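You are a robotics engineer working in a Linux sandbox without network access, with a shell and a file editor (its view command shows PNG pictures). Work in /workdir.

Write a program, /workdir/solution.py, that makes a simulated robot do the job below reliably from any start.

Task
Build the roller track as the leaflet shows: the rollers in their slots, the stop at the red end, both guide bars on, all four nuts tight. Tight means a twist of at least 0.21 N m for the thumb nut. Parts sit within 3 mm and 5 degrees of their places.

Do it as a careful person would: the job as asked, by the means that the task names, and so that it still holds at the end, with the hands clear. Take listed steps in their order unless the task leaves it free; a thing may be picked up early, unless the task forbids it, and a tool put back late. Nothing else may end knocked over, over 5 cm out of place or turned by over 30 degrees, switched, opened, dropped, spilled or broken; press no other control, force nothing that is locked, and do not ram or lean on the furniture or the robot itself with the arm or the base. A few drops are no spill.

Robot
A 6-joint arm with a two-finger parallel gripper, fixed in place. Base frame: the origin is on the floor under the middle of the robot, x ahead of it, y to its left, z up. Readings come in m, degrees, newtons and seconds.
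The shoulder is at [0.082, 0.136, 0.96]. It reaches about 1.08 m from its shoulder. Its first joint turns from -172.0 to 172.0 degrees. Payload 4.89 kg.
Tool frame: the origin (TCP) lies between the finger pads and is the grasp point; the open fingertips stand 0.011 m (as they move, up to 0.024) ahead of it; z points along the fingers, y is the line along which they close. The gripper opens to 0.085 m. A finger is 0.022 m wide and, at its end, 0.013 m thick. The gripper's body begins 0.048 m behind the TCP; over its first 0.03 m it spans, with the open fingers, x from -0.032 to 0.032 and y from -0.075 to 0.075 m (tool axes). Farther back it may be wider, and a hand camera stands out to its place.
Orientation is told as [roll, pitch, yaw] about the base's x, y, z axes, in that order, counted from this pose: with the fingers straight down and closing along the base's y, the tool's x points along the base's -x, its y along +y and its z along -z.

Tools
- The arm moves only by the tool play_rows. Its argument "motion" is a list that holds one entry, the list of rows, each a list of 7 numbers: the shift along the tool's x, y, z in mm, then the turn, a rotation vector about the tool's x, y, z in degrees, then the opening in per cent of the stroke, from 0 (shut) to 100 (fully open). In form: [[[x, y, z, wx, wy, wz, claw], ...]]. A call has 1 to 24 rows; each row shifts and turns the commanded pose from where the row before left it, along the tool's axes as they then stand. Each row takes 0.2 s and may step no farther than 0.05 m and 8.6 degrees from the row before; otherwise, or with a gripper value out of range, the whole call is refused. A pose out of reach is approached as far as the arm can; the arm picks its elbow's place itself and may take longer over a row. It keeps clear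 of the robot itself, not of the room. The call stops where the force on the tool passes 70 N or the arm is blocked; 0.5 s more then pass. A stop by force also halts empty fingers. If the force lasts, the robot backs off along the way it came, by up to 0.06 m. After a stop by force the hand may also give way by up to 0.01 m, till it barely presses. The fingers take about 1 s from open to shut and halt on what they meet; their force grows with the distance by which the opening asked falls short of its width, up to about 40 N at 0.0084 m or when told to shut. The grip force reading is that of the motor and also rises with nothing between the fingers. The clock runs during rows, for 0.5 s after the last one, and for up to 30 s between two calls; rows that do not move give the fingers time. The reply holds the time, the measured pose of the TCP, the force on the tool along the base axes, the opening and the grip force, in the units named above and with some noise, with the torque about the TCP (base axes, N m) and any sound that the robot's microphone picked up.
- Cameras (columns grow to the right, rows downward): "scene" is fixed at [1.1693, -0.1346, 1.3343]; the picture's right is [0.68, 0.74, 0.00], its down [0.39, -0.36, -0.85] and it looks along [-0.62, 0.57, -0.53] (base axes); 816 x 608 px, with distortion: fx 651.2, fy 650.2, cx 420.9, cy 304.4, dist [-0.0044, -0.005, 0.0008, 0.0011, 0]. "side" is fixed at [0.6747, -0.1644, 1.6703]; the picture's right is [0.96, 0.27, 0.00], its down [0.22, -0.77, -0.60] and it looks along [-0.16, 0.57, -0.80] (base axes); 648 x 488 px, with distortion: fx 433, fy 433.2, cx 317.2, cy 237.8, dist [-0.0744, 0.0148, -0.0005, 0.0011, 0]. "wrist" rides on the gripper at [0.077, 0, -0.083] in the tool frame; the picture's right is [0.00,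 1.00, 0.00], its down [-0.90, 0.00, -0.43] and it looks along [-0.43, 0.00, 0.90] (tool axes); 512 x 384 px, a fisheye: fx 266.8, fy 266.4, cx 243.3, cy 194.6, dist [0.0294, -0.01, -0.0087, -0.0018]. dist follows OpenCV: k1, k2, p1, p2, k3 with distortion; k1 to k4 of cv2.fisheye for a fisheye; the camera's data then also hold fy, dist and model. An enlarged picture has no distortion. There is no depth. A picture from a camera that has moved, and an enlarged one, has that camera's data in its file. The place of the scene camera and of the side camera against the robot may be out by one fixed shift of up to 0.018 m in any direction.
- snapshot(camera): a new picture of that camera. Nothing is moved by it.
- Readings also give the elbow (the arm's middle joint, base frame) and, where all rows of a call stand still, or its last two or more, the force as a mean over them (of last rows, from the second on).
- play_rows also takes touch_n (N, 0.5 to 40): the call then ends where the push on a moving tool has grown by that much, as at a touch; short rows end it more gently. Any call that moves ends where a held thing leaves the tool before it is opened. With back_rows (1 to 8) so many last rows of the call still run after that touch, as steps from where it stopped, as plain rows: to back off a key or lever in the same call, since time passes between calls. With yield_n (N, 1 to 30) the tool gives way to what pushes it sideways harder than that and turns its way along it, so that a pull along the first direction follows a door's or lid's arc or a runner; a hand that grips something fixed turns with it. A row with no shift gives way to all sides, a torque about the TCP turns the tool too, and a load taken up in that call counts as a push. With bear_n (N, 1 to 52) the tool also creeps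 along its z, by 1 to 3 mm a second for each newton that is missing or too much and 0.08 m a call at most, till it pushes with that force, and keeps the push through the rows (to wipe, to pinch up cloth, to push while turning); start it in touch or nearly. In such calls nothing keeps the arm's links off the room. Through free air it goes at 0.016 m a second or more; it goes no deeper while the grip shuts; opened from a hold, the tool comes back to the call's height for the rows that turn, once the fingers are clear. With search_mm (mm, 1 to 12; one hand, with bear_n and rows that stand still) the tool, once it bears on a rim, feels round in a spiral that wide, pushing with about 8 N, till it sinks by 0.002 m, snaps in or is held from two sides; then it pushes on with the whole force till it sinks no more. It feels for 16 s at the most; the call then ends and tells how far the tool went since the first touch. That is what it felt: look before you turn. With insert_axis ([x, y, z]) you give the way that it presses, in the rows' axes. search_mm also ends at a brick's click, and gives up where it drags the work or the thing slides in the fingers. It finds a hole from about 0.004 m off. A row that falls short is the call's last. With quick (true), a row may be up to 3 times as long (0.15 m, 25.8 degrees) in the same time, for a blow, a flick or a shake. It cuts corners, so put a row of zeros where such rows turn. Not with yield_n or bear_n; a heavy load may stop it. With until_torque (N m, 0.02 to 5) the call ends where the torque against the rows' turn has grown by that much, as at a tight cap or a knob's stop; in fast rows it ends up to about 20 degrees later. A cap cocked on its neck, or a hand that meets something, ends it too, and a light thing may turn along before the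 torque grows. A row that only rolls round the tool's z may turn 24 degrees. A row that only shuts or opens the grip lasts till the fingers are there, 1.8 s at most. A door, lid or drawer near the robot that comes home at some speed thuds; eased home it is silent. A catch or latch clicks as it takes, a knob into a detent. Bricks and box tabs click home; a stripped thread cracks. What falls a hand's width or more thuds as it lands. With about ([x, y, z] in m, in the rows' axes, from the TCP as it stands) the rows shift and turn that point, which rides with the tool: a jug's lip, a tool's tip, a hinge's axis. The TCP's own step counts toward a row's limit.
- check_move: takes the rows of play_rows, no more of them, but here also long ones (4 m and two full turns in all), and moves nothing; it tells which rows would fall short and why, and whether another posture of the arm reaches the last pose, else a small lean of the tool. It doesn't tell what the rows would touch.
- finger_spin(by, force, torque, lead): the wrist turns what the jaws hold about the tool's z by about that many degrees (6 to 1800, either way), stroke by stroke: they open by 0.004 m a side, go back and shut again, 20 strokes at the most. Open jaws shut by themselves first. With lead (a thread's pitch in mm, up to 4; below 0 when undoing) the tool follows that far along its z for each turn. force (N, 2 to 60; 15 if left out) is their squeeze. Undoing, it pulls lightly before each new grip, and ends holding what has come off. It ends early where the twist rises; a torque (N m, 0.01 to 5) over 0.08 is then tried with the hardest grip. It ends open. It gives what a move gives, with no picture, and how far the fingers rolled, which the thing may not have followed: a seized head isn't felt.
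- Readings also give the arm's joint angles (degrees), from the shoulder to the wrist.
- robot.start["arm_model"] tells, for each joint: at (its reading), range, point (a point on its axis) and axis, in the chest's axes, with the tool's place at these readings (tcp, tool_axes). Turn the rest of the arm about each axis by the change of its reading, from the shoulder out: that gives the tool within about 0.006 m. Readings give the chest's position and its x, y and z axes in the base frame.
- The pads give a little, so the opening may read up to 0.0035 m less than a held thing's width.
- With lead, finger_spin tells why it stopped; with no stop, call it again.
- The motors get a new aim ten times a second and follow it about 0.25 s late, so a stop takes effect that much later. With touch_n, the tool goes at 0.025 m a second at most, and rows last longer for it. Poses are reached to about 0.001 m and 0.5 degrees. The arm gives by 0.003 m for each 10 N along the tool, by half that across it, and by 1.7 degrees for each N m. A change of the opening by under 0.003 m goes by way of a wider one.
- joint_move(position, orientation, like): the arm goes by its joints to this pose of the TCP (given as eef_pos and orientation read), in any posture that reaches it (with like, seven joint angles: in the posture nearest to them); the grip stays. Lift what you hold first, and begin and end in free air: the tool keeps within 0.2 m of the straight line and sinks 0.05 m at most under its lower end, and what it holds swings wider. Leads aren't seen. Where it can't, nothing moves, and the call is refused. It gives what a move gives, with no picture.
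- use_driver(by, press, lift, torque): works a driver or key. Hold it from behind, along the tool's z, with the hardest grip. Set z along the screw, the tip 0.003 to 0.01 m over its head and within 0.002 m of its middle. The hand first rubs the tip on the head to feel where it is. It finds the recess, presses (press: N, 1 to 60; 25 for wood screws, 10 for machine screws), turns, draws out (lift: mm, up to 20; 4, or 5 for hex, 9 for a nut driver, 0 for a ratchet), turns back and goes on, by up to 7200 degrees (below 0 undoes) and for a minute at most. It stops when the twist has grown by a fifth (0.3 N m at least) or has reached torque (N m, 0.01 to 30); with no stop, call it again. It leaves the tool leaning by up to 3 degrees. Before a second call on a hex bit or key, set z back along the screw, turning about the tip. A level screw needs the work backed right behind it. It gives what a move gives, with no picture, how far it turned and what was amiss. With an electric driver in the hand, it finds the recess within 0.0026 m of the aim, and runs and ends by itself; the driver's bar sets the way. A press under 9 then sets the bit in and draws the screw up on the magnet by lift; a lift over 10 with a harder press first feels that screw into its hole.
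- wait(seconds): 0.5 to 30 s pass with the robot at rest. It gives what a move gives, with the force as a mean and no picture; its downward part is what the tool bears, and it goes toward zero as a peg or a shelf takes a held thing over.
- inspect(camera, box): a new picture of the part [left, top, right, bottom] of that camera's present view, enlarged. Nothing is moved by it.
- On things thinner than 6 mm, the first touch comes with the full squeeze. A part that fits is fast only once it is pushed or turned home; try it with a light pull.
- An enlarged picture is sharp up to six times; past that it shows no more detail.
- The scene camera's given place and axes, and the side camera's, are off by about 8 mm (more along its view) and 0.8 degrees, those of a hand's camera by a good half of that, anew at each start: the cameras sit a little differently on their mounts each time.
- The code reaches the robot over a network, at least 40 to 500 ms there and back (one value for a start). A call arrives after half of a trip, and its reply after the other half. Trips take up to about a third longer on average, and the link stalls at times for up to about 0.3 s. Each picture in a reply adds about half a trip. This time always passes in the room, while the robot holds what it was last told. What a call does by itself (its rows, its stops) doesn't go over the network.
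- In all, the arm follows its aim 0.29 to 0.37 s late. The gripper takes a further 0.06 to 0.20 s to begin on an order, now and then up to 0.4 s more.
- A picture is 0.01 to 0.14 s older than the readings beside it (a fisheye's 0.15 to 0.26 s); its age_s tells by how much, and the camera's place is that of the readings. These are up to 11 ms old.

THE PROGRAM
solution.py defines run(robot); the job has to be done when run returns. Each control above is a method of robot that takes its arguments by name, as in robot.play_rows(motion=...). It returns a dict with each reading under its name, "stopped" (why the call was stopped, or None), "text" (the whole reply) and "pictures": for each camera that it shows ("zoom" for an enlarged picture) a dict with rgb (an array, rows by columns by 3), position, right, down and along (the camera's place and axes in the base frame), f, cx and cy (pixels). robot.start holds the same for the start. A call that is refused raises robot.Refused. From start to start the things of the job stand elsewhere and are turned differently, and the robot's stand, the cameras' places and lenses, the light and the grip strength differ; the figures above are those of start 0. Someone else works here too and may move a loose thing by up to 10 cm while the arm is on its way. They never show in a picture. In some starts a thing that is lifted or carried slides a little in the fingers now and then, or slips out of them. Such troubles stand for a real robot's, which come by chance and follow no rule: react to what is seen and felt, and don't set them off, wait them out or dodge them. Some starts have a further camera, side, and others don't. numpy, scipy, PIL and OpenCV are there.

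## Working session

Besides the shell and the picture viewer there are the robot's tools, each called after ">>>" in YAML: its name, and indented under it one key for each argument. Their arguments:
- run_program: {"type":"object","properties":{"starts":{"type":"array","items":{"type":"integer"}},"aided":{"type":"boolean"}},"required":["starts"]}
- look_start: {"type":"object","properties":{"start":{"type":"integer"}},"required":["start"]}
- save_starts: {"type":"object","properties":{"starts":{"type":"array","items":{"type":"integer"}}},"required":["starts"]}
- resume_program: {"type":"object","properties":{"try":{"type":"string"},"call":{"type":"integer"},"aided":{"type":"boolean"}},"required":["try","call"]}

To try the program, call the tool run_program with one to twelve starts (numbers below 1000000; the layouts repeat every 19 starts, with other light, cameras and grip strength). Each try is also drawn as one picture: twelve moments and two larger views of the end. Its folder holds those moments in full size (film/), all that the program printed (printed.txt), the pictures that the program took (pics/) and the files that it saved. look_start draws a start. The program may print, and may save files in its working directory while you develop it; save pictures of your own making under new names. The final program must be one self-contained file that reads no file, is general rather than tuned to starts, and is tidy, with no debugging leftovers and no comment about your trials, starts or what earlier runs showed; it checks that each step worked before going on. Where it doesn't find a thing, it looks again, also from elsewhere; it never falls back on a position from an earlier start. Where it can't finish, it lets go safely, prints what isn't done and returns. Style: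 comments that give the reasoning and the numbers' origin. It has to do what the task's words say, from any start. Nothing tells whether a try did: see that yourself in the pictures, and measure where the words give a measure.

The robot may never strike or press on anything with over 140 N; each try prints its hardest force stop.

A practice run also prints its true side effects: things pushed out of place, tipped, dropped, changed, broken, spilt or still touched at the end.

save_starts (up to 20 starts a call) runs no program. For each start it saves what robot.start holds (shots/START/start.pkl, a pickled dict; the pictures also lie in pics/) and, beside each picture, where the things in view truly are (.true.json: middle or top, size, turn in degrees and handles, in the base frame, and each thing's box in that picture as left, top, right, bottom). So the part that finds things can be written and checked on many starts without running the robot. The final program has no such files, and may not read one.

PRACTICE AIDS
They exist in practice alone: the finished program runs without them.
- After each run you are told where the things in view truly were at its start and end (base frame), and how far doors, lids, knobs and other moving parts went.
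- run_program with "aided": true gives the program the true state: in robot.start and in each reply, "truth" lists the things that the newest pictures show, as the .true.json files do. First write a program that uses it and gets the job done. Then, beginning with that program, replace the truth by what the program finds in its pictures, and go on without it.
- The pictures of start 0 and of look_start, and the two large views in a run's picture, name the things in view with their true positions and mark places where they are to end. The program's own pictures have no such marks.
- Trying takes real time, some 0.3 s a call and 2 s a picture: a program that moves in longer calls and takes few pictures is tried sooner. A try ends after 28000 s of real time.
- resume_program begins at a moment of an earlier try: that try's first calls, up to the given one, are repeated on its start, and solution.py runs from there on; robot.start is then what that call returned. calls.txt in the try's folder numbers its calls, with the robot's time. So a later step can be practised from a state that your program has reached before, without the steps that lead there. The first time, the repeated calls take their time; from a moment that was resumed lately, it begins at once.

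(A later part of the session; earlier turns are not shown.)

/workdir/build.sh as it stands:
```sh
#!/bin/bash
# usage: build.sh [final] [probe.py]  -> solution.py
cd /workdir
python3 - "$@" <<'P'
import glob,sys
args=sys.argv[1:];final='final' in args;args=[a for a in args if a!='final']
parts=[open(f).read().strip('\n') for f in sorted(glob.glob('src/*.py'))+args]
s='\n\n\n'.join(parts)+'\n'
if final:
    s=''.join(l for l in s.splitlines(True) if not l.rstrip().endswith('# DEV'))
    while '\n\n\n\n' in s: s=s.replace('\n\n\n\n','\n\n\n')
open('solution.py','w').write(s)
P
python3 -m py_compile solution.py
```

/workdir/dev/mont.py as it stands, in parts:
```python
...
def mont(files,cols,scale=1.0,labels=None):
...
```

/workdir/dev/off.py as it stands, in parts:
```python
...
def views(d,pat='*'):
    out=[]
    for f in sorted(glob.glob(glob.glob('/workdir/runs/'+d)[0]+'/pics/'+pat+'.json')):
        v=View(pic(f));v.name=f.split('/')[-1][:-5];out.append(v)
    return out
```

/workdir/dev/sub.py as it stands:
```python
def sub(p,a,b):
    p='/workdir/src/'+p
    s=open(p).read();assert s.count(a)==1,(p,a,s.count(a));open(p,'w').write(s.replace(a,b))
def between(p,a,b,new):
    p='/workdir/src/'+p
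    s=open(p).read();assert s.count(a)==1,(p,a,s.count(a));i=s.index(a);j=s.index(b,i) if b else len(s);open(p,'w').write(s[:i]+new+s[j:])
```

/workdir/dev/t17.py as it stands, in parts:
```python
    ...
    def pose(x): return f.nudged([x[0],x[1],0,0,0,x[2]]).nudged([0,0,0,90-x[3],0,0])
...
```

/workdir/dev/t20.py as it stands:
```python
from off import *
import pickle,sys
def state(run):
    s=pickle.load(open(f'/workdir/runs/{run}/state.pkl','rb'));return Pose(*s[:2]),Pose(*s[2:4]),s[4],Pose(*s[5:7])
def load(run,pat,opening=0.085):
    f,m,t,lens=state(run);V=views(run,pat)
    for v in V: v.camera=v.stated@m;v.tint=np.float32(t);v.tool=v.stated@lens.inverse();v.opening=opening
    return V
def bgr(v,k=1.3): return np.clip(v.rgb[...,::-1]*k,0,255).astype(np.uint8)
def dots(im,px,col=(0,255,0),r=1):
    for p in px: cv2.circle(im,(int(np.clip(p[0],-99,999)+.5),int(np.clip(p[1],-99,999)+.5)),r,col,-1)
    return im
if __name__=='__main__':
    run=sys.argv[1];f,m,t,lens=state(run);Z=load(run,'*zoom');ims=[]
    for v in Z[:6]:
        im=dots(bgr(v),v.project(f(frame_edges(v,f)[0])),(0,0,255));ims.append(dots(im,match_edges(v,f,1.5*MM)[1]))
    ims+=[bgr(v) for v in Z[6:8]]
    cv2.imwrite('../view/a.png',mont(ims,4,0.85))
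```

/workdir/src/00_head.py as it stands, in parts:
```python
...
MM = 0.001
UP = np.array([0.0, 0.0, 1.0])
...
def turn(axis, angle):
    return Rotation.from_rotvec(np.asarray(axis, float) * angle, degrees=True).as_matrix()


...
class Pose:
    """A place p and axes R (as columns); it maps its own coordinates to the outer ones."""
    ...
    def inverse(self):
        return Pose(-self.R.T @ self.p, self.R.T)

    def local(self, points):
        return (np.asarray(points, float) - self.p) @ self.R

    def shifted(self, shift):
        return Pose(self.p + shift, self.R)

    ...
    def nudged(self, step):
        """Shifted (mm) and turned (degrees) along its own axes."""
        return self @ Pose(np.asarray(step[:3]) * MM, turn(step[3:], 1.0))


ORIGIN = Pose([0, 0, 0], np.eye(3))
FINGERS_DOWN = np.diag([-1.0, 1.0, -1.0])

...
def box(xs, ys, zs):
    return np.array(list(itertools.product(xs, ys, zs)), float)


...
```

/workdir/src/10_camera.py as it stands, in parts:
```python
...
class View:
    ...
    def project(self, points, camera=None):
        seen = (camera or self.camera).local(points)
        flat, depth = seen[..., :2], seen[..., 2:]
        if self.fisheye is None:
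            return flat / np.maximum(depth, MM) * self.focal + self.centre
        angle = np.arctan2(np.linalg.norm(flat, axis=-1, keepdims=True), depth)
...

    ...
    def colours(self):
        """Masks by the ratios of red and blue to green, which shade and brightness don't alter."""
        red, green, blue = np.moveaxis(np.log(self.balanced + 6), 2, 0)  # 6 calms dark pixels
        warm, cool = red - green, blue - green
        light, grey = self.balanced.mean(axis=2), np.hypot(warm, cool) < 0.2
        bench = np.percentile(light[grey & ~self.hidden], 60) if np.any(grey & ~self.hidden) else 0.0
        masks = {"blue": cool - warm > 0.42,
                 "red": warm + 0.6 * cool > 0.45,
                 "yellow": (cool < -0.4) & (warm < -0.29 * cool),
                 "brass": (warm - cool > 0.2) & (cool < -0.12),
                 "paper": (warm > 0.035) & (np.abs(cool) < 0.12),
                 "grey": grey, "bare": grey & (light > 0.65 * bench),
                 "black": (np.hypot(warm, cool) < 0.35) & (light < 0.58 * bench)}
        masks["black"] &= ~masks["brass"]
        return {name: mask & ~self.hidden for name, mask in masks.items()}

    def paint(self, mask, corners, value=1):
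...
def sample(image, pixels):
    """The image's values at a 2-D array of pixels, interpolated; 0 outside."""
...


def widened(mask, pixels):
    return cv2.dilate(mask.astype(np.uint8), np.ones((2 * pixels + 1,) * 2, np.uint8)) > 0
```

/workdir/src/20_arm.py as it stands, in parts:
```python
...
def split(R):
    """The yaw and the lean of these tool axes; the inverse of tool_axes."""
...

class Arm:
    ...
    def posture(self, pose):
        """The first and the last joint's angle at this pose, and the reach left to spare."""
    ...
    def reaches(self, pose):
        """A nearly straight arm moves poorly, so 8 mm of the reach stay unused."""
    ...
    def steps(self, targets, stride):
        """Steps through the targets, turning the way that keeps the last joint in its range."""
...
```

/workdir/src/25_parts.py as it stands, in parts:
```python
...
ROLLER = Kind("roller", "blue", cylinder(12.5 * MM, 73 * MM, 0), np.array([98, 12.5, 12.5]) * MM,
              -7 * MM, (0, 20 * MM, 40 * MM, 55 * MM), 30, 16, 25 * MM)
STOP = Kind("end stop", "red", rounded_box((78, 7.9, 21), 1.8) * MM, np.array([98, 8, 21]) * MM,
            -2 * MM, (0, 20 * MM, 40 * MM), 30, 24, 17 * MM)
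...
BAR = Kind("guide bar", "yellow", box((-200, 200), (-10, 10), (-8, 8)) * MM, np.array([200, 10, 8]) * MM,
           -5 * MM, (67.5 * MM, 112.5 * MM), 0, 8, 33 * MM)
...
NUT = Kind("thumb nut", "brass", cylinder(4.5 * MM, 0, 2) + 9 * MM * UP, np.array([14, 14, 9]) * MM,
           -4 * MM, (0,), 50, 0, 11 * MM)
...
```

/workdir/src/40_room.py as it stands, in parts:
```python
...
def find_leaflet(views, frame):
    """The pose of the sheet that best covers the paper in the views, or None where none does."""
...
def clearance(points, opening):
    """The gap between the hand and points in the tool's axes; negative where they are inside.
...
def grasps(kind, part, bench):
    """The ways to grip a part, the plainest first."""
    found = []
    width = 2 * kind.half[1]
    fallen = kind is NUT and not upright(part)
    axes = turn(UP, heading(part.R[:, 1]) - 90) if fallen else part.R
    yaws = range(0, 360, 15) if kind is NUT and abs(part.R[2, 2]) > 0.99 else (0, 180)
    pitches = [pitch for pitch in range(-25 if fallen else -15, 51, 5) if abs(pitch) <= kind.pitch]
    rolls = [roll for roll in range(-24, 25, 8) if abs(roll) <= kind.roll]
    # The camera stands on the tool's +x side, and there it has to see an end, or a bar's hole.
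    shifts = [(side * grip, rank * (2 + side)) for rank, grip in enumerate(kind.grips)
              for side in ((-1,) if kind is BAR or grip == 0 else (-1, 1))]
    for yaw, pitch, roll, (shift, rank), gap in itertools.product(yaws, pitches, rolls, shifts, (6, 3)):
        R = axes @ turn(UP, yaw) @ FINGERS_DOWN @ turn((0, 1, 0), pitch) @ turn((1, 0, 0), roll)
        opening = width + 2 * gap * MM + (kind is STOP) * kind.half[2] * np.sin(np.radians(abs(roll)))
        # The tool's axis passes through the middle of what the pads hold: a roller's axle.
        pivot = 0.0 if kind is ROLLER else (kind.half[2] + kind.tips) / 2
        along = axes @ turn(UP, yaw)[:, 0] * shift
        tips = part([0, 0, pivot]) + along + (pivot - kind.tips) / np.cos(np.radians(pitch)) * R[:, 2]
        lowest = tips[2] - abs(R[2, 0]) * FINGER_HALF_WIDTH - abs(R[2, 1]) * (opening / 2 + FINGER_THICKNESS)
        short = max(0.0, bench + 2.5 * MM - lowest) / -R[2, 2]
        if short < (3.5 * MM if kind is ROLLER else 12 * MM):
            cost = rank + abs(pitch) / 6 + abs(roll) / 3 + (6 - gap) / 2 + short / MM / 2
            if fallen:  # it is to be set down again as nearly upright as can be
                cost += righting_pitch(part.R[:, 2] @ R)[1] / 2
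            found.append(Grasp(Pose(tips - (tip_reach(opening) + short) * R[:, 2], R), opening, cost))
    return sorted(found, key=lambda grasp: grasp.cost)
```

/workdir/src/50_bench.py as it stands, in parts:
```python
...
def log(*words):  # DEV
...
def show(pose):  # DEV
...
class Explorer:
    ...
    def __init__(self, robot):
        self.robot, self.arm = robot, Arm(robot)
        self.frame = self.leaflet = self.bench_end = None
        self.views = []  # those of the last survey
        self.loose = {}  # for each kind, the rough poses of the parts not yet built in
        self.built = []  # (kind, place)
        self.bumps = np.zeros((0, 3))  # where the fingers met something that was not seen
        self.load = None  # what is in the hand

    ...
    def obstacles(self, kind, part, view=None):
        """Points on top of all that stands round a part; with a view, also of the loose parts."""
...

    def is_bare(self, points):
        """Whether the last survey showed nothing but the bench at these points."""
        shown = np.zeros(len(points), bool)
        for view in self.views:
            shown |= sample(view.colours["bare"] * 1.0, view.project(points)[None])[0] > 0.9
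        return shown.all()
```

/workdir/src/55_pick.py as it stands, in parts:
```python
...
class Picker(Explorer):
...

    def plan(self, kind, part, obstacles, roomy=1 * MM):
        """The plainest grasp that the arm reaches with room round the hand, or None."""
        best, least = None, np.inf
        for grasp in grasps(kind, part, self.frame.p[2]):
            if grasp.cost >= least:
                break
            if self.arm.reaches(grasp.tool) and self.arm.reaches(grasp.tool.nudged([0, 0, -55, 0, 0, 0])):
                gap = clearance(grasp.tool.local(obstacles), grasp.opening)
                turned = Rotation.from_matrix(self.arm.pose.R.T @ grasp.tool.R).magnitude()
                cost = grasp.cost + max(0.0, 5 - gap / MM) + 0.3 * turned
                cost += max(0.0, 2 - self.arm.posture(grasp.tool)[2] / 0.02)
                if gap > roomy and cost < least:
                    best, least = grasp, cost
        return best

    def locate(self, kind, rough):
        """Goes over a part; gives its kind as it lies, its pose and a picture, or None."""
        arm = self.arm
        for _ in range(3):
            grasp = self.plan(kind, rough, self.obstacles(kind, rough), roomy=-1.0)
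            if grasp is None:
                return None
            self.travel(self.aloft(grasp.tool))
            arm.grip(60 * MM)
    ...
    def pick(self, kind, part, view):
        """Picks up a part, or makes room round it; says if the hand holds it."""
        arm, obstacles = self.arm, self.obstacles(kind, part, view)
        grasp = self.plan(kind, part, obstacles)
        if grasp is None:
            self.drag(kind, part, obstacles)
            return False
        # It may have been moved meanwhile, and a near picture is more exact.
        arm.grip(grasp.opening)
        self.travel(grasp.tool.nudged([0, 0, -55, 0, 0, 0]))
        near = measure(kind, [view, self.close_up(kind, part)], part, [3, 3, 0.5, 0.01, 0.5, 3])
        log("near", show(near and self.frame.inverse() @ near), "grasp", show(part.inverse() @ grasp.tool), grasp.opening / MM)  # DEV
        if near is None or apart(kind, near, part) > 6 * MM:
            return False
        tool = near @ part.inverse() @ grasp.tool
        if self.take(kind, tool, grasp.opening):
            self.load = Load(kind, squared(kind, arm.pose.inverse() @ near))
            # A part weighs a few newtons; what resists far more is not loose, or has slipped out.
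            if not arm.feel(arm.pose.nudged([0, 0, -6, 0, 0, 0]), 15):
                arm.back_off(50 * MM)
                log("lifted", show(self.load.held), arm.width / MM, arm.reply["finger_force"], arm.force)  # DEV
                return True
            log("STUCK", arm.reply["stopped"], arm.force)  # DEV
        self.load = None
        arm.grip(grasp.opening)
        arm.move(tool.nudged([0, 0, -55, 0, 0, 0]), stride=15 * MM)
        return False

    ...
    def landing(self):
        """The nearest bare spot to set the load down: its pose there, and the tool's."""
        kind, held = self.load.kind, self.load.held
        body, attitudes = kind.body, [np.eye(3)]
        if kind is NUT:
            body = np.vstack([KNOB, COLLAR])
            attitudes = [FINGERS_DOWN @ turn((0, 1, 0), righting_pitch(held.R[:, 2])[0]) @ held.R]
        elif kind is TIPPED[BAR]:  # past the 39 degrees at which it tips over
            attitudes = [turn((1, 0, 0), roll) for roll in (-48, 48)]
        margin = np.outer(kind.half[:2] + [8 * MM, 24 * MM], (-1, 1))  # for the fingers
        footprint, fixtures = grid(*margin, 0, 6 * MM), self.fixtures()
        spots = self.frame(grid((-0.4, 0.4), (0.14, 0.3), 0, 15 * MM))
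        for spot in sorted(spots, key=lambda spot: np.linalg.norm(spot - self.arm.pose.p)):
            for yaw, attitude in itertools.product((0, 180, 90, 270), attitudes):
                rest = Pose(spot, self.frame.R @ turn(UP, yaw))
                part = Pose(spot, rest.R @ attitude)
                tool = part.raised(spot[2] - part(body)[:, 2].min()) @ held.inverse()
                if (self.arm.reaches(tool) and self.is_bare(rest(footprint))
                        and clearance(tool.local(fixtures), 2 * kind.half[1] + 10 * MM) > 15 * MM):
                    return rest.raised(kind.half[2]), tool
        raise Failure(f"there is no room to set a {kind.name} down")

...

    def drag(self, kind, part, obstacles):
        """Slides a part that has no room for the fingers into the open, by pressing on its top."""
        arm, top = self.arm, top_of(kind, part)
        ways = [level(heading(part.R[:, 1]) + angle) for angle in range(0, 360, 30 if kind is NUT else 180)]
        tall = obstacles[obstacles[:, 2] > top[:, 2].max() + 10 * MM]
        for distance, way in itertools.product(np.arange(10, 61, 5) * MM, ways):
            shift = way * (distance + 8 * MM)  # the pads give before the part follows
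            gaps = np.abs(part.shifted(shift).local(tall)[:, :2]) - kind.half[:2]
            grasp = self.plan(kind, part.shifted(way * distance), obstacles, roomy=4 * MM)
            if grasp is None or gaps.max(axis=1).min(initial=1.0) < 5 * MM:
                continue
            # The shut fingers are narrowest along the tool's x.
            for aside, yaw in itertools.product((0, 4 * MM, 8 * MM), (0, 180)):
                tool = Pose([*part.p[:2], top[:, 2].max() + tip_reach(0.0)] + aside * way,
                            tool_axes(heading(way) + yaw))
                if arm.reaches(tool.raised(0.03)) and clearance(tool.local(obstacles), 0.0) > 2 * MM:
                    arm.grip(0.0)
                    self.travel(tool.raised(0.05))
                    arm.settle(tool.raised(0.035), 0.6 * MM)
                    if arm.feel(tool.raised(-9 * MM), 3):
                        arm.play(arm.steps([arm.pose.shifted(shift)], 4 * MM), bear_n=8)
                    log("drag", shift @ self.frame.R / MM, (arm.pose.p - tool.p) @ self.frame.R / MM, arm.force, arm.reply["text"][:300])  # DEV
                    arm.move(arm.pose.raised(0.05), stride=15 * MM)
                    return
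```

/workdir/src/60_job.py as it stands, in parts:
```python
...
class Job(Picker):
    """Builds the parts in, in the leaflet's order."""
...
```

View /workdir/view/a.png

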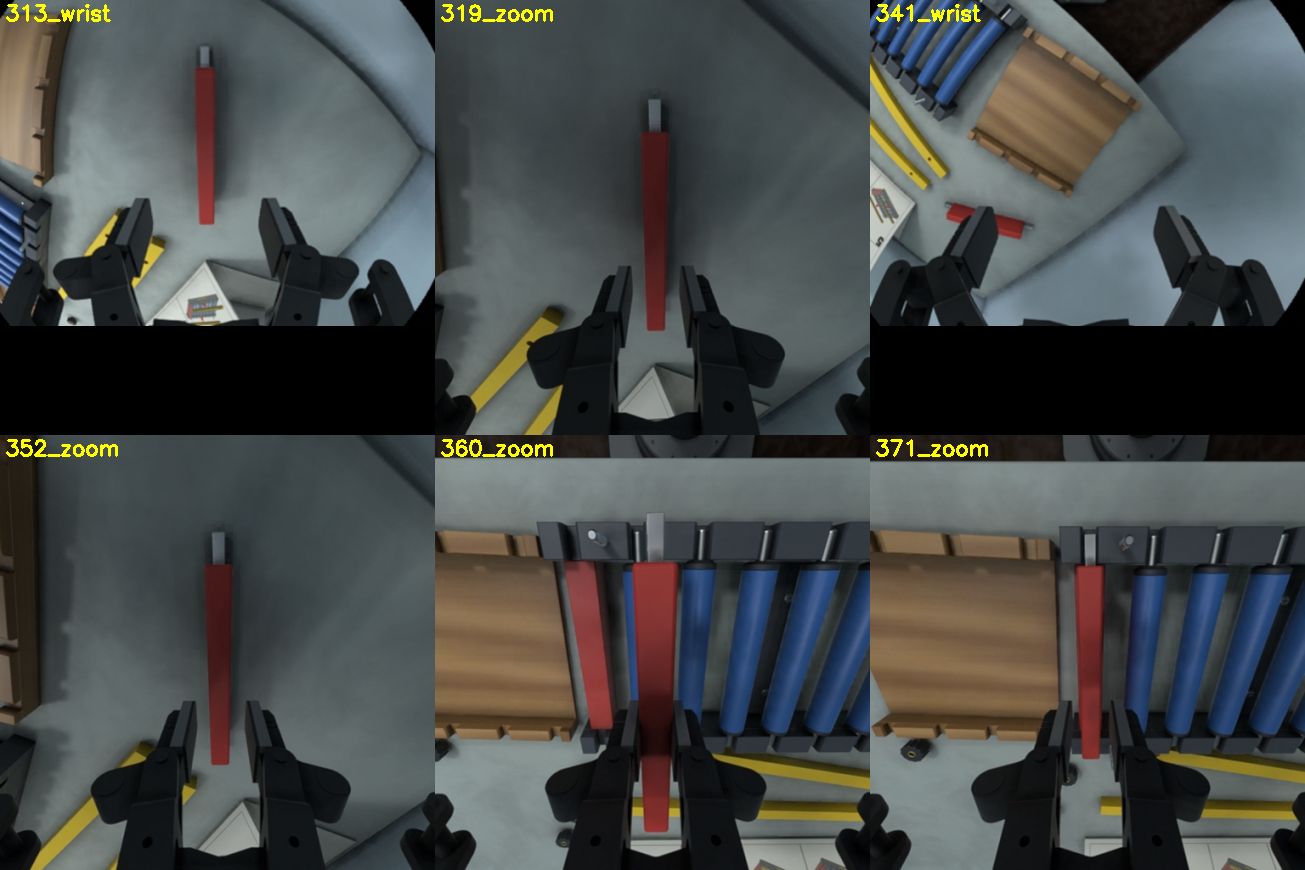

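```bash
cd /workdir && python3 - <<'P'
import sys; sys.path.insert(0,'dev')
from sub import *
sub('10_camera.py','''        masks["black"] &= ~masks["brass"]
''','''        masks["black"] &= ~masks["brass"]
        masks["wood"] = masks["brass"] & ~masks["yellow"]
''')
between('50_bench.py','    def is_bare(self, points):',None,'''    def shown_as(self, colour, points, *views):
        """For each point, whether it has this colour in any of these views or the last survey's."""
        return np.any([sample(view.colours[colour] * 1.0, view.project(points)[None])[0] > 0.9
                       for view in (*self.views, *views)], axis=0)

    def woodwork(self, part, view):
        """Points on top of what the wooden holders and the rack may fill round a part.

        They are up to 50 mm high, but not where any view shows the bare bench through a point.
        """
        near, heights = np.arange(-0.12, 0.12, 5 * MM), np.arange(50, 10, -5) * MM
        points = [*part.p[:2], self.frame.p[2]] + box(near, near, heights)
        filled = self.shown_as("wood", points, view) & ~self.shown_as("bare", points, view)
        filled = filled.reshape(-1, len(heights))
        tops = points.reshape(len(filled), -1, 3)[np.arange(len(filled)), np.argmax(filled, axis=1)]
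        return tops[filled.any(axis=1)]
''')
sub('55_pick.py','self.is_bare(rest(footprint))','self.shown_as("bare", rest(footprint)).all()')
between('55_pick.py','    def plan(self','    def locate','''    def plan(self, kind, part, obstacles, wood=NOWHERE, roomy=1 * MM):
        """The plainest grasp that the arm reaches with room round the hand, or None.

        The wood may be lower than it seems, so it is only shunned as far as that is easy.
        """
        best, least = None, np.inf
        for grasp in grasps(kind, part, self.frame.p[2]):
            if grasp.cost >= least:
                break
            if self.arm.reaches(grasp.tool) and self.arm.reaches(grasp.tool.nudged([0, 0, -55, 0, 0, 0])):
                gap, to_wood = (clearance(grasp.tool.local(points), grasp.opening) for points in (obstacles, wood))
                turned = Rotation.from_matrix(self.arm.pose.R.T @ grasp.tool.R).magnitude()
                cost = grasp.cost + max(0.0, 5 - gap / MM) + np.clip(2 - to_wood / MM, 0, 8) + 0.3 * turned
                cost += max(0.0, 2 - self.arm.posture(grasp.tool)[2] / 0.02)
                if gap > roomy and cost < least:
                    best, least = grasp, cost
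        return best

''')
sub('55_pick.py','''        arm, obstacles = self.arm, self.obstacles(kind, part, view)
        grasp = self.plan(kind, part, obstacles)
        if grasp is None:
            self.drag(kind, part, obstacles)
''','''        arm, obstacles, wood = self.arm, self.obstacles(kind, part, view), self.woodwork(part, view)
        grasp = self.plan(kind, part, obstacles, wood)
        if grasp is None:
            self.drag(kind, part, obstacles, wood)
''')
sub('55_pick.py','def drag(self, kind, part, obstacles):','def drag(self, kind, part, obstacles, wood):')
sub('55_pick.py','grasp = self.plan(kind, part.shifted(way * distance), obstacles, roomy=4 * MM)','grasp = self.plan(kind, part.shifted(way * distance), np.vstack([obstacles, wood]), roomy=4 * MM)')
sub('00_head.py','''FINGERS_DOWN = np''','''NOWHERE = np.zeros((0, 3))
FINGERS_DOWN = np''')
s=open('src/50_bench.py').read().replace('self.bumps = np.zeros((0, 3))','self.bumps = NOWHERE');open('src/50_bench.py','w').write(s)
P
./build.sh; cat dev/off.py; grep -n "^locate\|^near\|^take" runs/032_start18/log.txt | sed -n 1,40p | cut -c1-170; ls runs/032_start18/pics | grep wrist.png | tr '\n' ' ' | cut -c1-900
```

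```text
import sys,glob,json,importlib
sys.path.insert(0,'/workdir');sys.path.insert(0,'/workdir/dev')
import solution as S
from solution import *
from mont import mont
np.set_printoptions(precision=4,suppress=True,linewidth=160)
def pic(f):
    c=json.load(open(f[:-4]+'.json' if f.endswith('.png') else f));c['rgb']=cv2.imread(f.rsplit('.',1)[0]+'.png')[...,::-1].copy();return c
def views(d,pat='*'):
    out=[]
    for f in sorted(glob.glob(glob.glob('/workdir/runs/'+d)[0]+'/pics/'+pat+'.json')):
        v=View(pic(f));v.name=f.split('/')[-1][:-5];out.append(v)
    return out
4:locate roller True [-261.1 -6.0 20.0] [0.0 0.0 82.8] [-262.0 -11.5 25.2] [0.0 0.0 82.9]
5:near [-262.1 -11.3 25.3] [0.0 -0.1 83.0] grasp [0.0 0.0 15.8] [180.0 0.0 180.0] 37.0
6:take: miss [-1.81 -0.38  0.15] [-0.5 -0.3  0.2] None
13:locate roller True [-317.1 1.2 20.0] [0.0 0.0 82.9] [-317.5 -4.6 25.6] [0.0 0.1 83.0]
14:near [-317.7 -4.5 25.5] [0.0 0.1 83.0] grasp [-0.0 -0.0 15.8] [180.0 0.0 180.0] 37.0
15:take: miss [-0.51 -0.56 -1.45] [0.9 0.  0.2] None
22:locate roller True [-372.2 8.0 20.0] [0.0 0.0 82.9] [-373.0 2.0 26.5] [0.0 0.4 83.0]
23:near [-373.0 2.1 26.3] [-0.0 0.4 82.9] grasp [0.0 -0.0 15.8] [180.0 0.0 180.0] 37.0
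24:take: miss [ 0.45 -0.86  0.23] [-0.4  1.   0.3] None
31:locate roller True [-427.4 15.1 20.0] [0.0 0.0 82.8] [-428.3 8.9 25.7] [-0.0 -0.1 82.9]
32:near [-428.6 9.3 25.7] [-0.0 -0.1 82.9] grasp [0.0 -0.0 15.8] [180.0 0.0 180.0] 37.0
33:take: miss [-0.35  0.79 -0.61] [-0.1  0.5 -0.2] None
42:locate roller True [252.0 -20.4 20.0] [0.0 0.0 102.3] [253.4 -26.6 26.1] [0.0 -0.0 102.0]
43:near [253.2 -26.4 26.0] [0.0 0.0 102.0] grasp [0.0 -0.0 15.8] [180.0 0.0 180.0] 37.0
44:take: miss [ 1.27  1.15 -0.47] [-0.1  0.2  0.7] None
53:locate roller True [306.8 -8.8 20.0] [0.0 0.0 102.0] [308.0 -14.8 26.9] [0.0 0.2 102.1]
54:near [308.0 -14.7 26.5] [0.0 0.3 102.2] grasp [0.0 -0.0 15.8] [180.0 0.0 180.0] 37.0
55:take: miss [ 0.2   1.32 -0.06] [-0.3  0.3  0.3] None
64:locate roller True [362.0 3.1 20.0] [0.0 0.0 102.1] [363.1 -2.8 25.6] [-0.0 -0.4 102.1]
65:near [362.8 -2.5 25.6] [-0.0 -0.4 102.1] grasp [0.0 0.0 15.8] [180.0 0.0 180.0] 37.0
66:take: miss [0.66 1.83 0.67] [ 0.7 -0.1  0.2] None
75:locate roller True [495.4 98.3 20.0] [0.0 0.0 88.1] [495.5 96.7 12.5] [0.0 0.0 88.1]
76:near [495.3 97.0 12.3] [-0.0 -0.1 88.1] grasp [0.0 0.0 15.8] [180.0 0.0 180.0] 37.0
77:take: miss [ -0.18  -0.08 -11.45] [-0.1  0.8  0.5] touched
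81:locate roller True [495.6 97.8 20.0] [0.0 0.0 88.1] [495.6 96.6 12.5] [0.0 0.0 88.0]
82:near [495.5 96.8 12.3] [-0.0 -0.0 88.1] grasp [-20.0 0.0 15.8] [180.0 0.0 180.0] 37.0
83:take: miss [  0.65   0.09 -10.88] [-0.3  0.9 -0.5] touched
87:locate roller True [494.6 96.1 20.0] [0.0 0.0 -92.2] [494.6 97.3 12.5] [0.0 0.0 -91.9]
88:near [494.7 97.1 12.5] [-0.0 -0.5 -91.9] grasp [-20.0 0.0 15.8] [180.0 0.0 180.0] 37.0
89:take: miss [ -0.14   0.04 -12.1 ] [-0.8 -0.5  0.4] touched
93:locate roller True [494.7 95.9 20.0] [0.0 0.0 -92.1] [494.6 97.4 12.5] [0.0 0.0 -92.0]
94:near [494.9 97.3 12.6] [-0.0 -0.4 -91.9] grasp [-40.0 0.0 15.8] [180.0 0.0 180.0] 37.0
95:take: miss [ -0.85  -0.59 -13.09] [-0.8  0.9 -0.8] touched
99:locate roller True [495.7 98.8 20.0] [0.0 0.0 87.8] [495.6 96.8 12.5] [0.0 0.0 88.0]
100:near [495.4 97.0 12.5] [-0.0 -0.3 88.1] grasp [-55.0 0.0 15.8] [180.0 0.0 180.0] 37.0
101:take: miss [ 0.53  0.83 -1.13] [ 0.6 -0.2 -0.6] None
108:locate end stop True [-299.3 231.5 21.0] [0.0 0.0 62.2] [-302.7 225.0 21.0] [0.0 0.0 62.1]
109:near [-302.8 225.1 21.1] [0.0 -0.1 62.1] grasp [0.0 0.0 21.7] [180.0 0.0 180.0] 28.0
110:take: miss [ 0.31 -0.97  0.12] [1.  0.7 0. ] None
126:locate guide bar True [21.1 231.6 8.0] [0.0 0.0 177.6] [21.7 231.3 8.0] [0.0 0.0 177.6]
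000_wrist.png 002_wrist.png 005_wrist.png 049_wrist.png 051_wrist.png 054_wrist.png 056_wrist.png 059_wrist.png 061_wrist.png 065_wrist.png 067_wrist.png 102_wrist.png 104_wrist.png 141_wrist.png 144_wrist.png 174_wrist.png 176_wrist.png 212_wrist.png 214_wrist.png 242_wrist.png 244_wrist.png 270_wrist.png 272_wrist.png 302_wrist.png 304_wrist.png 318_wrist.png 320_wrist.png 336_wrist.png 338_wrist.png 353_wrist.png 355_wrist.png 368_wrist.png 370_wrist.png 398_wrist.png 400_wrist.png 427_wrist.png 429_wrist.png 431_wrist.png 435_wrist.png 437_wrist.png 467_wrist.png 469_wrist.png 495_wrist.png 497_wrist.png 589_wrist.png 591_wrist.png 692_wrist.png 694_wrist.png 793_wrist.png 795_wrist.png 887_wrist.png 889_wrist.png 891_wrist.png 
```

```bash
cd /workdir/dev && cat > t40.py <<'P'
from t20 import *
import re,time,solution as S
S.log=lambda *a:None
class Fake: pass
def offline(run):
    r=Fake();r.start=pickle.load(open(f"/workdir/shots/{int(run.split('start')[1])%19}/start.pkl","rb"))
    job=Job(r);job.frame,job.arm.mount,job.arm.tint,job.arm.lens=state(run);job.bench_end=-0.54
    W=load(run,'*wrist',0.06)
    for v in W[3:9]: v.opening=0.085
    job.views=W[3:9];job.leaflet=find_leaflet(job.views[1:4],job.frame)
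    return job,W[9:]
if __name__=='__main__':
  ims=[]
  for run in sys.argv[1:]:
    job,W=offline(run);K={'roller':ROLLER,'end stop':STOP,'guide bar':BAR,'thumb nut':NUT};steps=job.steps();n=0
    for l in open(f'../runs/{run}/log.txt'):
        if l.startswith('BUILT'): n+=1
        m=re.match(r'locate (.*) True \[.*?\] \[.*?\] \[(.*?)\] \[(.*?)\]',l)
        if not m: continue
        kind=K[m[1]];part=job.frame@Pose(np.array(m[2].split(),float)*MM,Rotation.from_euler('xyz',np.array(m[3].split(),float),degrees=True).as_matrix())
        job.built=steps[:n]
        i=next((i for i,v in enumerate(W) if np.linalg.norm((v.tool.p-part.p)[:2])<0.14 and v.tool.p[2]<0.9),None)
        if i is None: continue
        v=W[i];W=W[i+2:];job.arm.pose=v.tool
        t0=time.time();ob=job.obstacles(kind,part,v);wood=job.woodwork(part,v)
        a=job.plan(kind,part,ob);t1=time.time();b=job.plan(kind,part,ob,wood);t2=time.time()
        if a is None: continue
        ga,gb=[clearance(g.tool.local(wood),g.opening)/MM for g in (a,b)]
        if ga<2: print(run,v.name,kind.name,m[2],len(wood),'%.1f %.1fs'%(t1-t0,t2-t1),'gap %.1f -> %.1f'%(ga,gb),'same' if a.cost==b.cost else show(part.inverse()@b.tool)+' %d'%(b.opening/MM))
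        if ga<2 and a.cost!=b.cost and len(ims)<12: ims.append(dots(bgr(v),v.project(wood[::2]),r=0))
  if ims: cv2.imwrite('../view/a.png',mont(ims,4,0.7))
P
python3 t40.py 032_start18 032_start6 032_start21 2>&1 | cut -c1-200
```

```text
032_start18 065_wrist roller -262.0 -11.5 25.2 883 0.4 1.2s gap -6.5 -> -6.5 same
032_start18 102_wrist roller -317.5 -4.6 25.6 1210 0.3 1.4s gap -6.5 -> -6.5 same
032_start18 141_wrist roller -373.0 2.0 26.5 1211 0.4 1.1s gap -6.5 -> -6.5 same
032_start18 174_wrist roller -428.3 8.9 25.7 932 0.3 1.0s gap -6.5 -> -6.5 same
032_start18 212_wrist roller 253.4 -26.6 26.1 1013 0.3 1.1s gap -6.4 -> -6.4 same
032_start18 242_wrist roller 308.0 -14.8 26.9 1358 0.3 1.3s gap -6.4 -> -6.4 same
032_start18 270_wrist roller 363.1 -2.8 25.6 1429 0.3 1.0s gap -6.4 -> -6.4 same
032_start18 302_wrist roller 495.5 96.7 12.5 1200 0.3 0.6s gap -12.5 -> -12.5 same
032_start18 318_wrist roller 495.6 96.6 12.5 1191 0.3 0.5s gap -12.5 -> -12.5 same
032_start18 336_wrist roller 494.6 97.3 12.5 1124 0.3 0.6s gap -12.5 -> -12.5 same
032_start18 353_wrist roller 494.6 97.4 12.5 1138 0.3 0.5s gap -12.5 -> -12.5 same
032_start18 368_wrist roller 495.6 96.8 12.5 1180 0.3 0.5s gap -12.5 -> -12.5 same
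032_start18 435_wrist guide bar 21.7 231.3 8.0 295 0.2 0.0s gap 0.0 -> 3.9 [-112.5 0.0 18.4] [180.0 0.0 180.0] 32
032_start18 467_wrist guide bar -28.3 147.2 8.0 316 0.2 0.1s gap -5.3 -> -5.3 same
032_start6 063_wrist roller -217.4 37.8 12.5 558 0.5 0.4s gap -4.3 -> 3.0 [20.0 -0.0 16.5] [180.0 0.0 -0.0] 31
032_start6 069_wrist roller -338.4 9.9 26.6 1297 0.4 1.2s gap -6.5 -> -6.5 same
032_start6 103_wrist roller -393.3 -1.4 26.3 1210 0.3 1.4s gap -6.5 -> -6.5 same
032_start6 142_wrist roller -448.2 -12.7 25.5 878 0.4 1.3s gap -6.5 -> -6.5 same
032_start6 210_wrist roller 242.2 -13.5 26.2 944 0.3 1.3s gap -6.4 -> -6.4 same
032_start6 245_wrist roller 298.2 -9.9 26.6 1339 0.4 1.2s gap -6.4 -> -6.4 same
032_start6 274_wrist roller 354.0 -6.2 26.5 1393 0.4 1.4s gap -6.4 -> -6.4 same
032_start6 312_wrist roller 482.3 45.9 12.5 1243 0.4 0.7s gap -12.5 -> -12.5 same
032_start6 381_wrist guide bar 43.9 213.9 8.0 540 0.2 0.0s gap 0.0 -> 0.0 same
032_start6 426_wrist guide bar 19.9 155.8 8.0 307 0.2 0.0s gap -1.2 -> 0.7 [-112.5 0.0 18.8] [180.0 0.0 180.0] 26
032_start6 458_wrist thumb nut 265.8 127.7 9.0 693 0.3 0.1s gap -5.0 -> 2.0 same
032_start21 063_wrist roller -218.8 -28.4 12.5 868 0.6 0.8s gap -12.5 -> -12.5 same
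032_start21 101_wrist roller -319.0 -10.5 25.7 1400 0.4 1.5s gap -6.4 -> -6.4 same
032_start21 134_wrist roller -374.9 -6.8 26.1 1397 0.4 1.5s gap -6.4 -> -6.4 same
032_start21 169_wrist roller -487.1 9.6 12.5 599 0.6 1.0s gap -15.5 -> -15.5 same
032_start21 199_wrist roller 301.4 17.6 25.7 827 0.4 1.5s gap -6.4 -> -6.4 same
032_start21 204_wrist roller 357.3 19.5 26.6 1222 0.3 1.6s gap -6.4 -> -6.4 same
032_start21 242_wrist roller 413.3 21.5 26.6 1467 0.4 1.6s gap -6.4 -> -6.4 same
032_start21 274_wrist roller 469.1 23.3 26.3 1702 0.4 1.3s gap -6.4 -> -6.4 same
032_start21 378_wrist guide bar -17.7 219.9 8.0 448 0.2 0.0s gap 0.0 -> 4.2 [-112.5 0.0 18.4] [180.0 0.0 180.0] 32
032_start21 424_wrist guide bar -21.9 160.3 8.0 229 0.2 0.1s gap -8.6 -> 0.2 [-67.5 2.8 21.7] [-172.0 0.0 180.0] 32
032_start21 765_wrist thumb nut 471.7 166.6 9.0 950 0.3 0.1s gap -13.0 -> 2.0 same
```

```bash
cd /workdir/dev && cat > t41.py <<'P'
from t40 import *
job,W=offline('032_start18');N={v.name[:3]:v for v in W};v=N['302'];f=job.frame
part=f@Pose([.4955,.0967,.0125],turn(UP,88.1));wood=job.woodwork(part,v)
ims=[]
for u in (v,N['304'],job.views[0],job.views[1]):
    im=bgr(u);a=im.copy();a[u.colours['wood']]=(0,0,255);a[u.colours['bare']]=(0,160,0);ims+=[im,a]
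top=np.zeros((384,512,3),np.uint8)
for p in f.local(wood-part.p+f.p): cv2.circle(top,(int(256+p[0]*1500),int(192-p[1]*1500)),4,(int((p[2]+.0125)*5000),)*3,-1)
cv2.polylines(top,[np.int32([[256+q[0]*1500,192-q[1]*1500] for q in f.local(part(box((-.098,.098),(-.0125,.0125),(0,)))-part.p+f.p)[[0,1,3,2]]])],True,(255,0,0))
cv2.imwrite('../view/a.png',mont(ims[:6]+[top],3,0.85))
P
python3 t41.py
```

```text
(no output)
```

View /workdir/view/a.png

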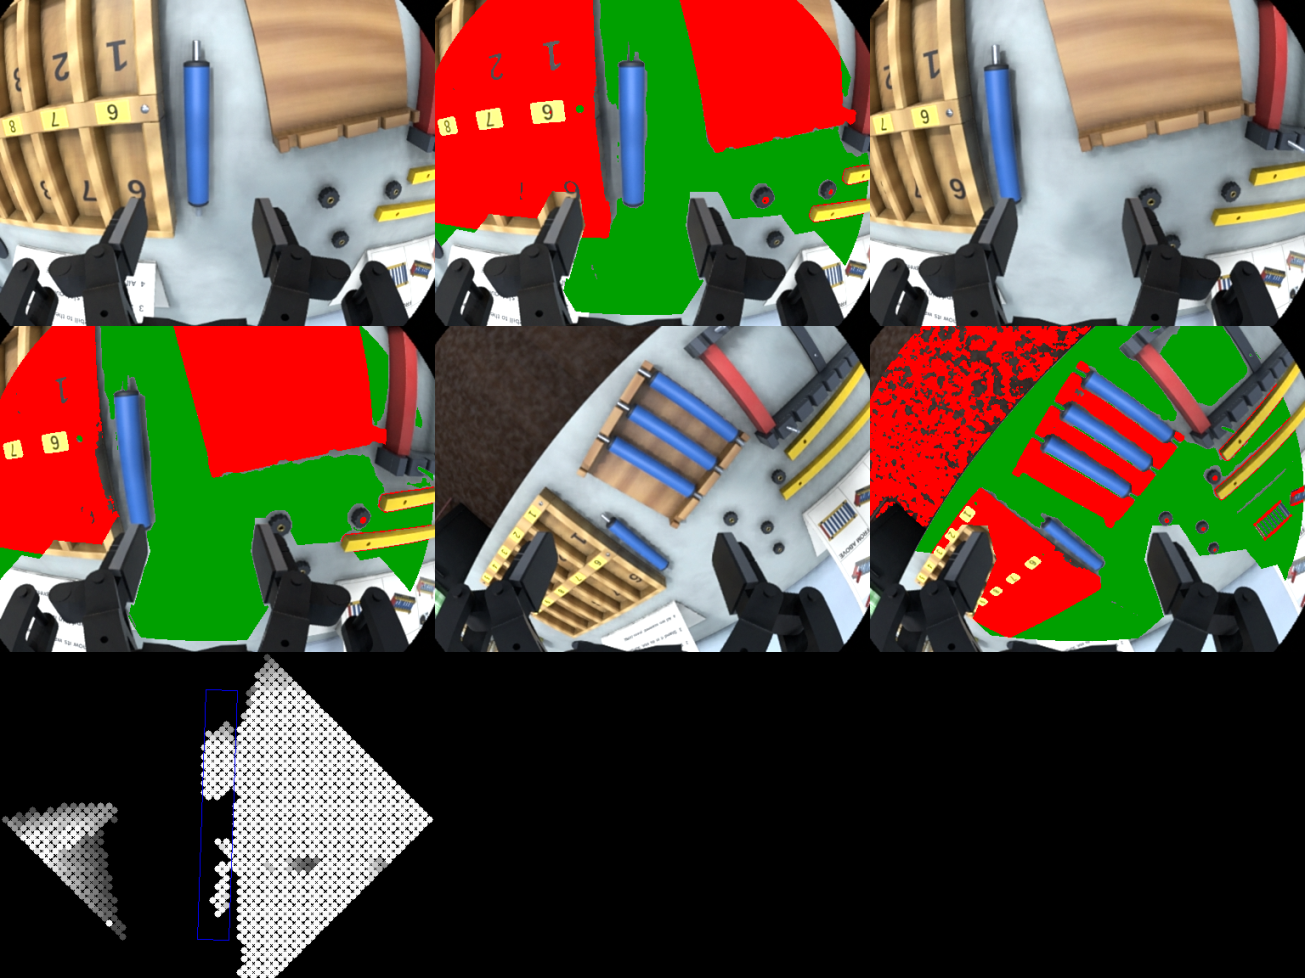

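```bash
cd /workdir && python3 - <<'P'
import sys; sys.path.insert(0,'dev')
from sub import *
between('50_bench.py','    def shown_as(self','    def woodwork','')
sub('50_bench.py','''filled = self.shown_as("wood", points, view) & ~self.shown_as("bare", points, view)''','''filled = shown_as("wood", points, [view]) & ~shown_as("bare", points, self.views)''')
sub('55_pick.py','self.shown_as("bare", rest(footprint)).all()','shown_as("bare", rest(footprint), self.views).all()')
sub('10_camera.py','''def widened(''','''def shown_as(colour, points, views):
    """For each point, whether any of the views shows this colour there."""
    return np.any([sample(view.colours[colour] * 1.0, view.project(points)[None])[0] > 0.9
                   for view in views], axis=0)


def widened(''')
sub('40_room.py','rolls = [roll for roll in range(-24, 25, 8) if abs(roll) <= kind.roll]','rolls = [roll for roll in (0, -8, 8, -12, 12, -16, 16, -24, 24) if abs(roll) <= kind.roll]')
sub('55_pick.py','np.clip(2 - to_wood / MM, 0, 8)','np.clip(1 - to_wood / MM, 0, 11)')
sub('55_pick.py','''            shift = way * (distance + 8 * MM)  # the pads give before the part follows
''','''            # The pads give before the part follows; a roller soon rolls out from under them.
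            shift = way * (18 * MM if kind is ROLLER else distance + 8 * MM)
''')
P
./build.sh; cd dev; python3 t40.py 032_start18 032_start6 032_start21 032_start24 032_start26 2>&1 | grep -v "gap -6.[45] -> -6.[45] same" | cut -c1-200
```

```text
032_start18 065_wrist roller -262.0 -11.5 25.2 618 0.6 1.6s gap -6.5 -> -3.1 [-21.4 0.0 16.4] [180.0 5.0 180.0] 31
032_start18 302_wrist roller 495.5 96.7 12.5 955 0.5 0.9s gap -12.5 -> -2.4 [0.0 4.0 18.8] [-168.0 0.0 180.0] 37
032_start18 318_wrist roller 495.6 96.6 12.5 909 0.5 0.8s gap -12.5 -> -1.7 [-0.0 4.0 18.8] [-168.0 0.0 180.0] 37
032_start18 336_wrist roller 494.6 97.3 12.5 766 0.5 0.9s gap -12.5 -> -1.7 [0.0 -4.0 18.8] [168.0 0.0 -180.0] 37
032_start18 353_wrist roller 494.6 97.4 12.5 753 0.5 0.8s gap -12.5 -> -1.7 [0.0 -4.0 18.8] [168.0 0.0 -180.0] 37
032_start18 368_wrist roller 495.6 96.8 12.5 847 0.5 0.9s gap -12.5 -> -2.4 [-0.0 4.0 18.8] [-168.0 0.0 180.0] 37
032_start18 435_wrist guide bar 21.7 231.3 8.0 43 0.2 0.0s gap 0.0 -> 0.0 same
032_start18 467_wrist guide bar -28.3 147.2 8.0 14 0.2 0.1s gap -1.2 -> -1.2 same
032_start6 210_wrist roller 242.2 -13.5 26.2 603 0.5 1.6s gap -6.4 -> -5.1 [-20.0 0.0 15.8] [180.0 0.0 180.0] 37
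032_start6 312_wrist roller 482.3 45.9 12.5 1054 0.5 0.9s gap -12.5 -> -0.2 [-20.0 4.0 18.8] [-168.0 0.0 180.0] 37
032_start6 381_wrist guide bar 43.9 213.9 8.0 181 0.2 0.0s gap 0.0 -> 0.0 same
032_start6 426_wrist guide bar 19.9 155.8 8.0 80 0.2 0.0s gap 0.8 -> 0.8 same
032_start6 458_wrist thumb nut 265.8 127.7 9.0 588 0.3 0.2s gap -5.0 -> 1.0 same
032_start21 063_wrist roller -218.8 -28.4 12.5 670 0.5 0.9s gap -12.5 -> -3.9 [0.0 -4.0 18.9] [168.0 0.0 -180.0] 31
032_start21 169_wrist roller -487.1 9.6 12.5 525 0.8 1.5s gap -15.5 -> -3.5 [0.0 -4.0 18.9] [168.0 0.0 -180.0] 31
032_start21 378_wrist guide bar -17.7 219.9 8.0 164 0.2 0.0s gap 0.0 -> 0.0 same
032_start21 765_wrist thumb nut 471.7 166.6 9.0 888 0.3 0.1s gap -12.0 -> 1.4 same
032_start24 063_wrist roller -255.4 0.2 27.0 640 0.6 1.5s gap -6.3 -> -6.3 same
032_start24 096_wrist roller -311.6 0.1 26.2 1037 0.5 1.8s gap -6.3 -> -6.3 same
032_start24 125_wrist roller -367.6 0.4 26.2 1184 0.5 1.8s gap -6.3 -> -6.3 same
032_start24 161_wrist roller -472.5 32.9 12.5 632 0.5 1.5s gap -12.5 -> -12.5 same
032_start24 259_wrist roller 467.4 -8.9 27.1 1506 0.4 1.3s gap -6.5 -> -4.9 [0.0 0.0 16.5] [180.0 0.0 180.0] 31
032_start24 357_wrist guide bar -83.4 223.9 8.0 177 0.2 0.0s gap 0.0 -> 0.0 same
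032_start26 063_wrist roller -261.1 48.9 25.4 611 0.6 1.7s gap -6.2 -> -6.2 same
032_start26 098_wrist roller -316.8 48.8 26.4 936 0.5 1.8s gap -6.2 -> -6.2 same
032_start26 137_wrist roller -373.0 48.8 25.9 1049 0.5 1.9s gap -6.2 -> -6.2 same
032_start26 171_wrist roller -428.9 48.6 26.0 863 0.5 1.6s gap -6.2 -> -6.2 same
032_start26 370_wrist guide bar 63.6 201.3 8.0 165 0.2 0.0s gap 0.0 -> 10.0 same
032_start26 448_wrist thumb nut 237.7 135.4 9.0 312 0.3 0.2s gap -3.0 -> 1.0 same
```

```bash
cd /workdir && python3 - <<'P'
import sys; sys.path.insert(0,'dev')
from sub import *
sub('10_camera.py','''masks["wood"] = masks["brass"] & ~masks["yellow"]''','''masks["wood"] = ndimage.binary_opening(masks["brass"] & ~masks["yellow"], iterations=2)''')
sub('50_bench.py','''        near, heights = np.arange(-0.12''','''        if part.p[2] > self.frame.p[2] + 23 * MM:  # a roller in its holder has room enough
            return NOWHERE
        near, heights = np.arange(-0.12''')
P
./build.sh; cp solution.py dev/sol_035.py
```

```text
(no output)
```

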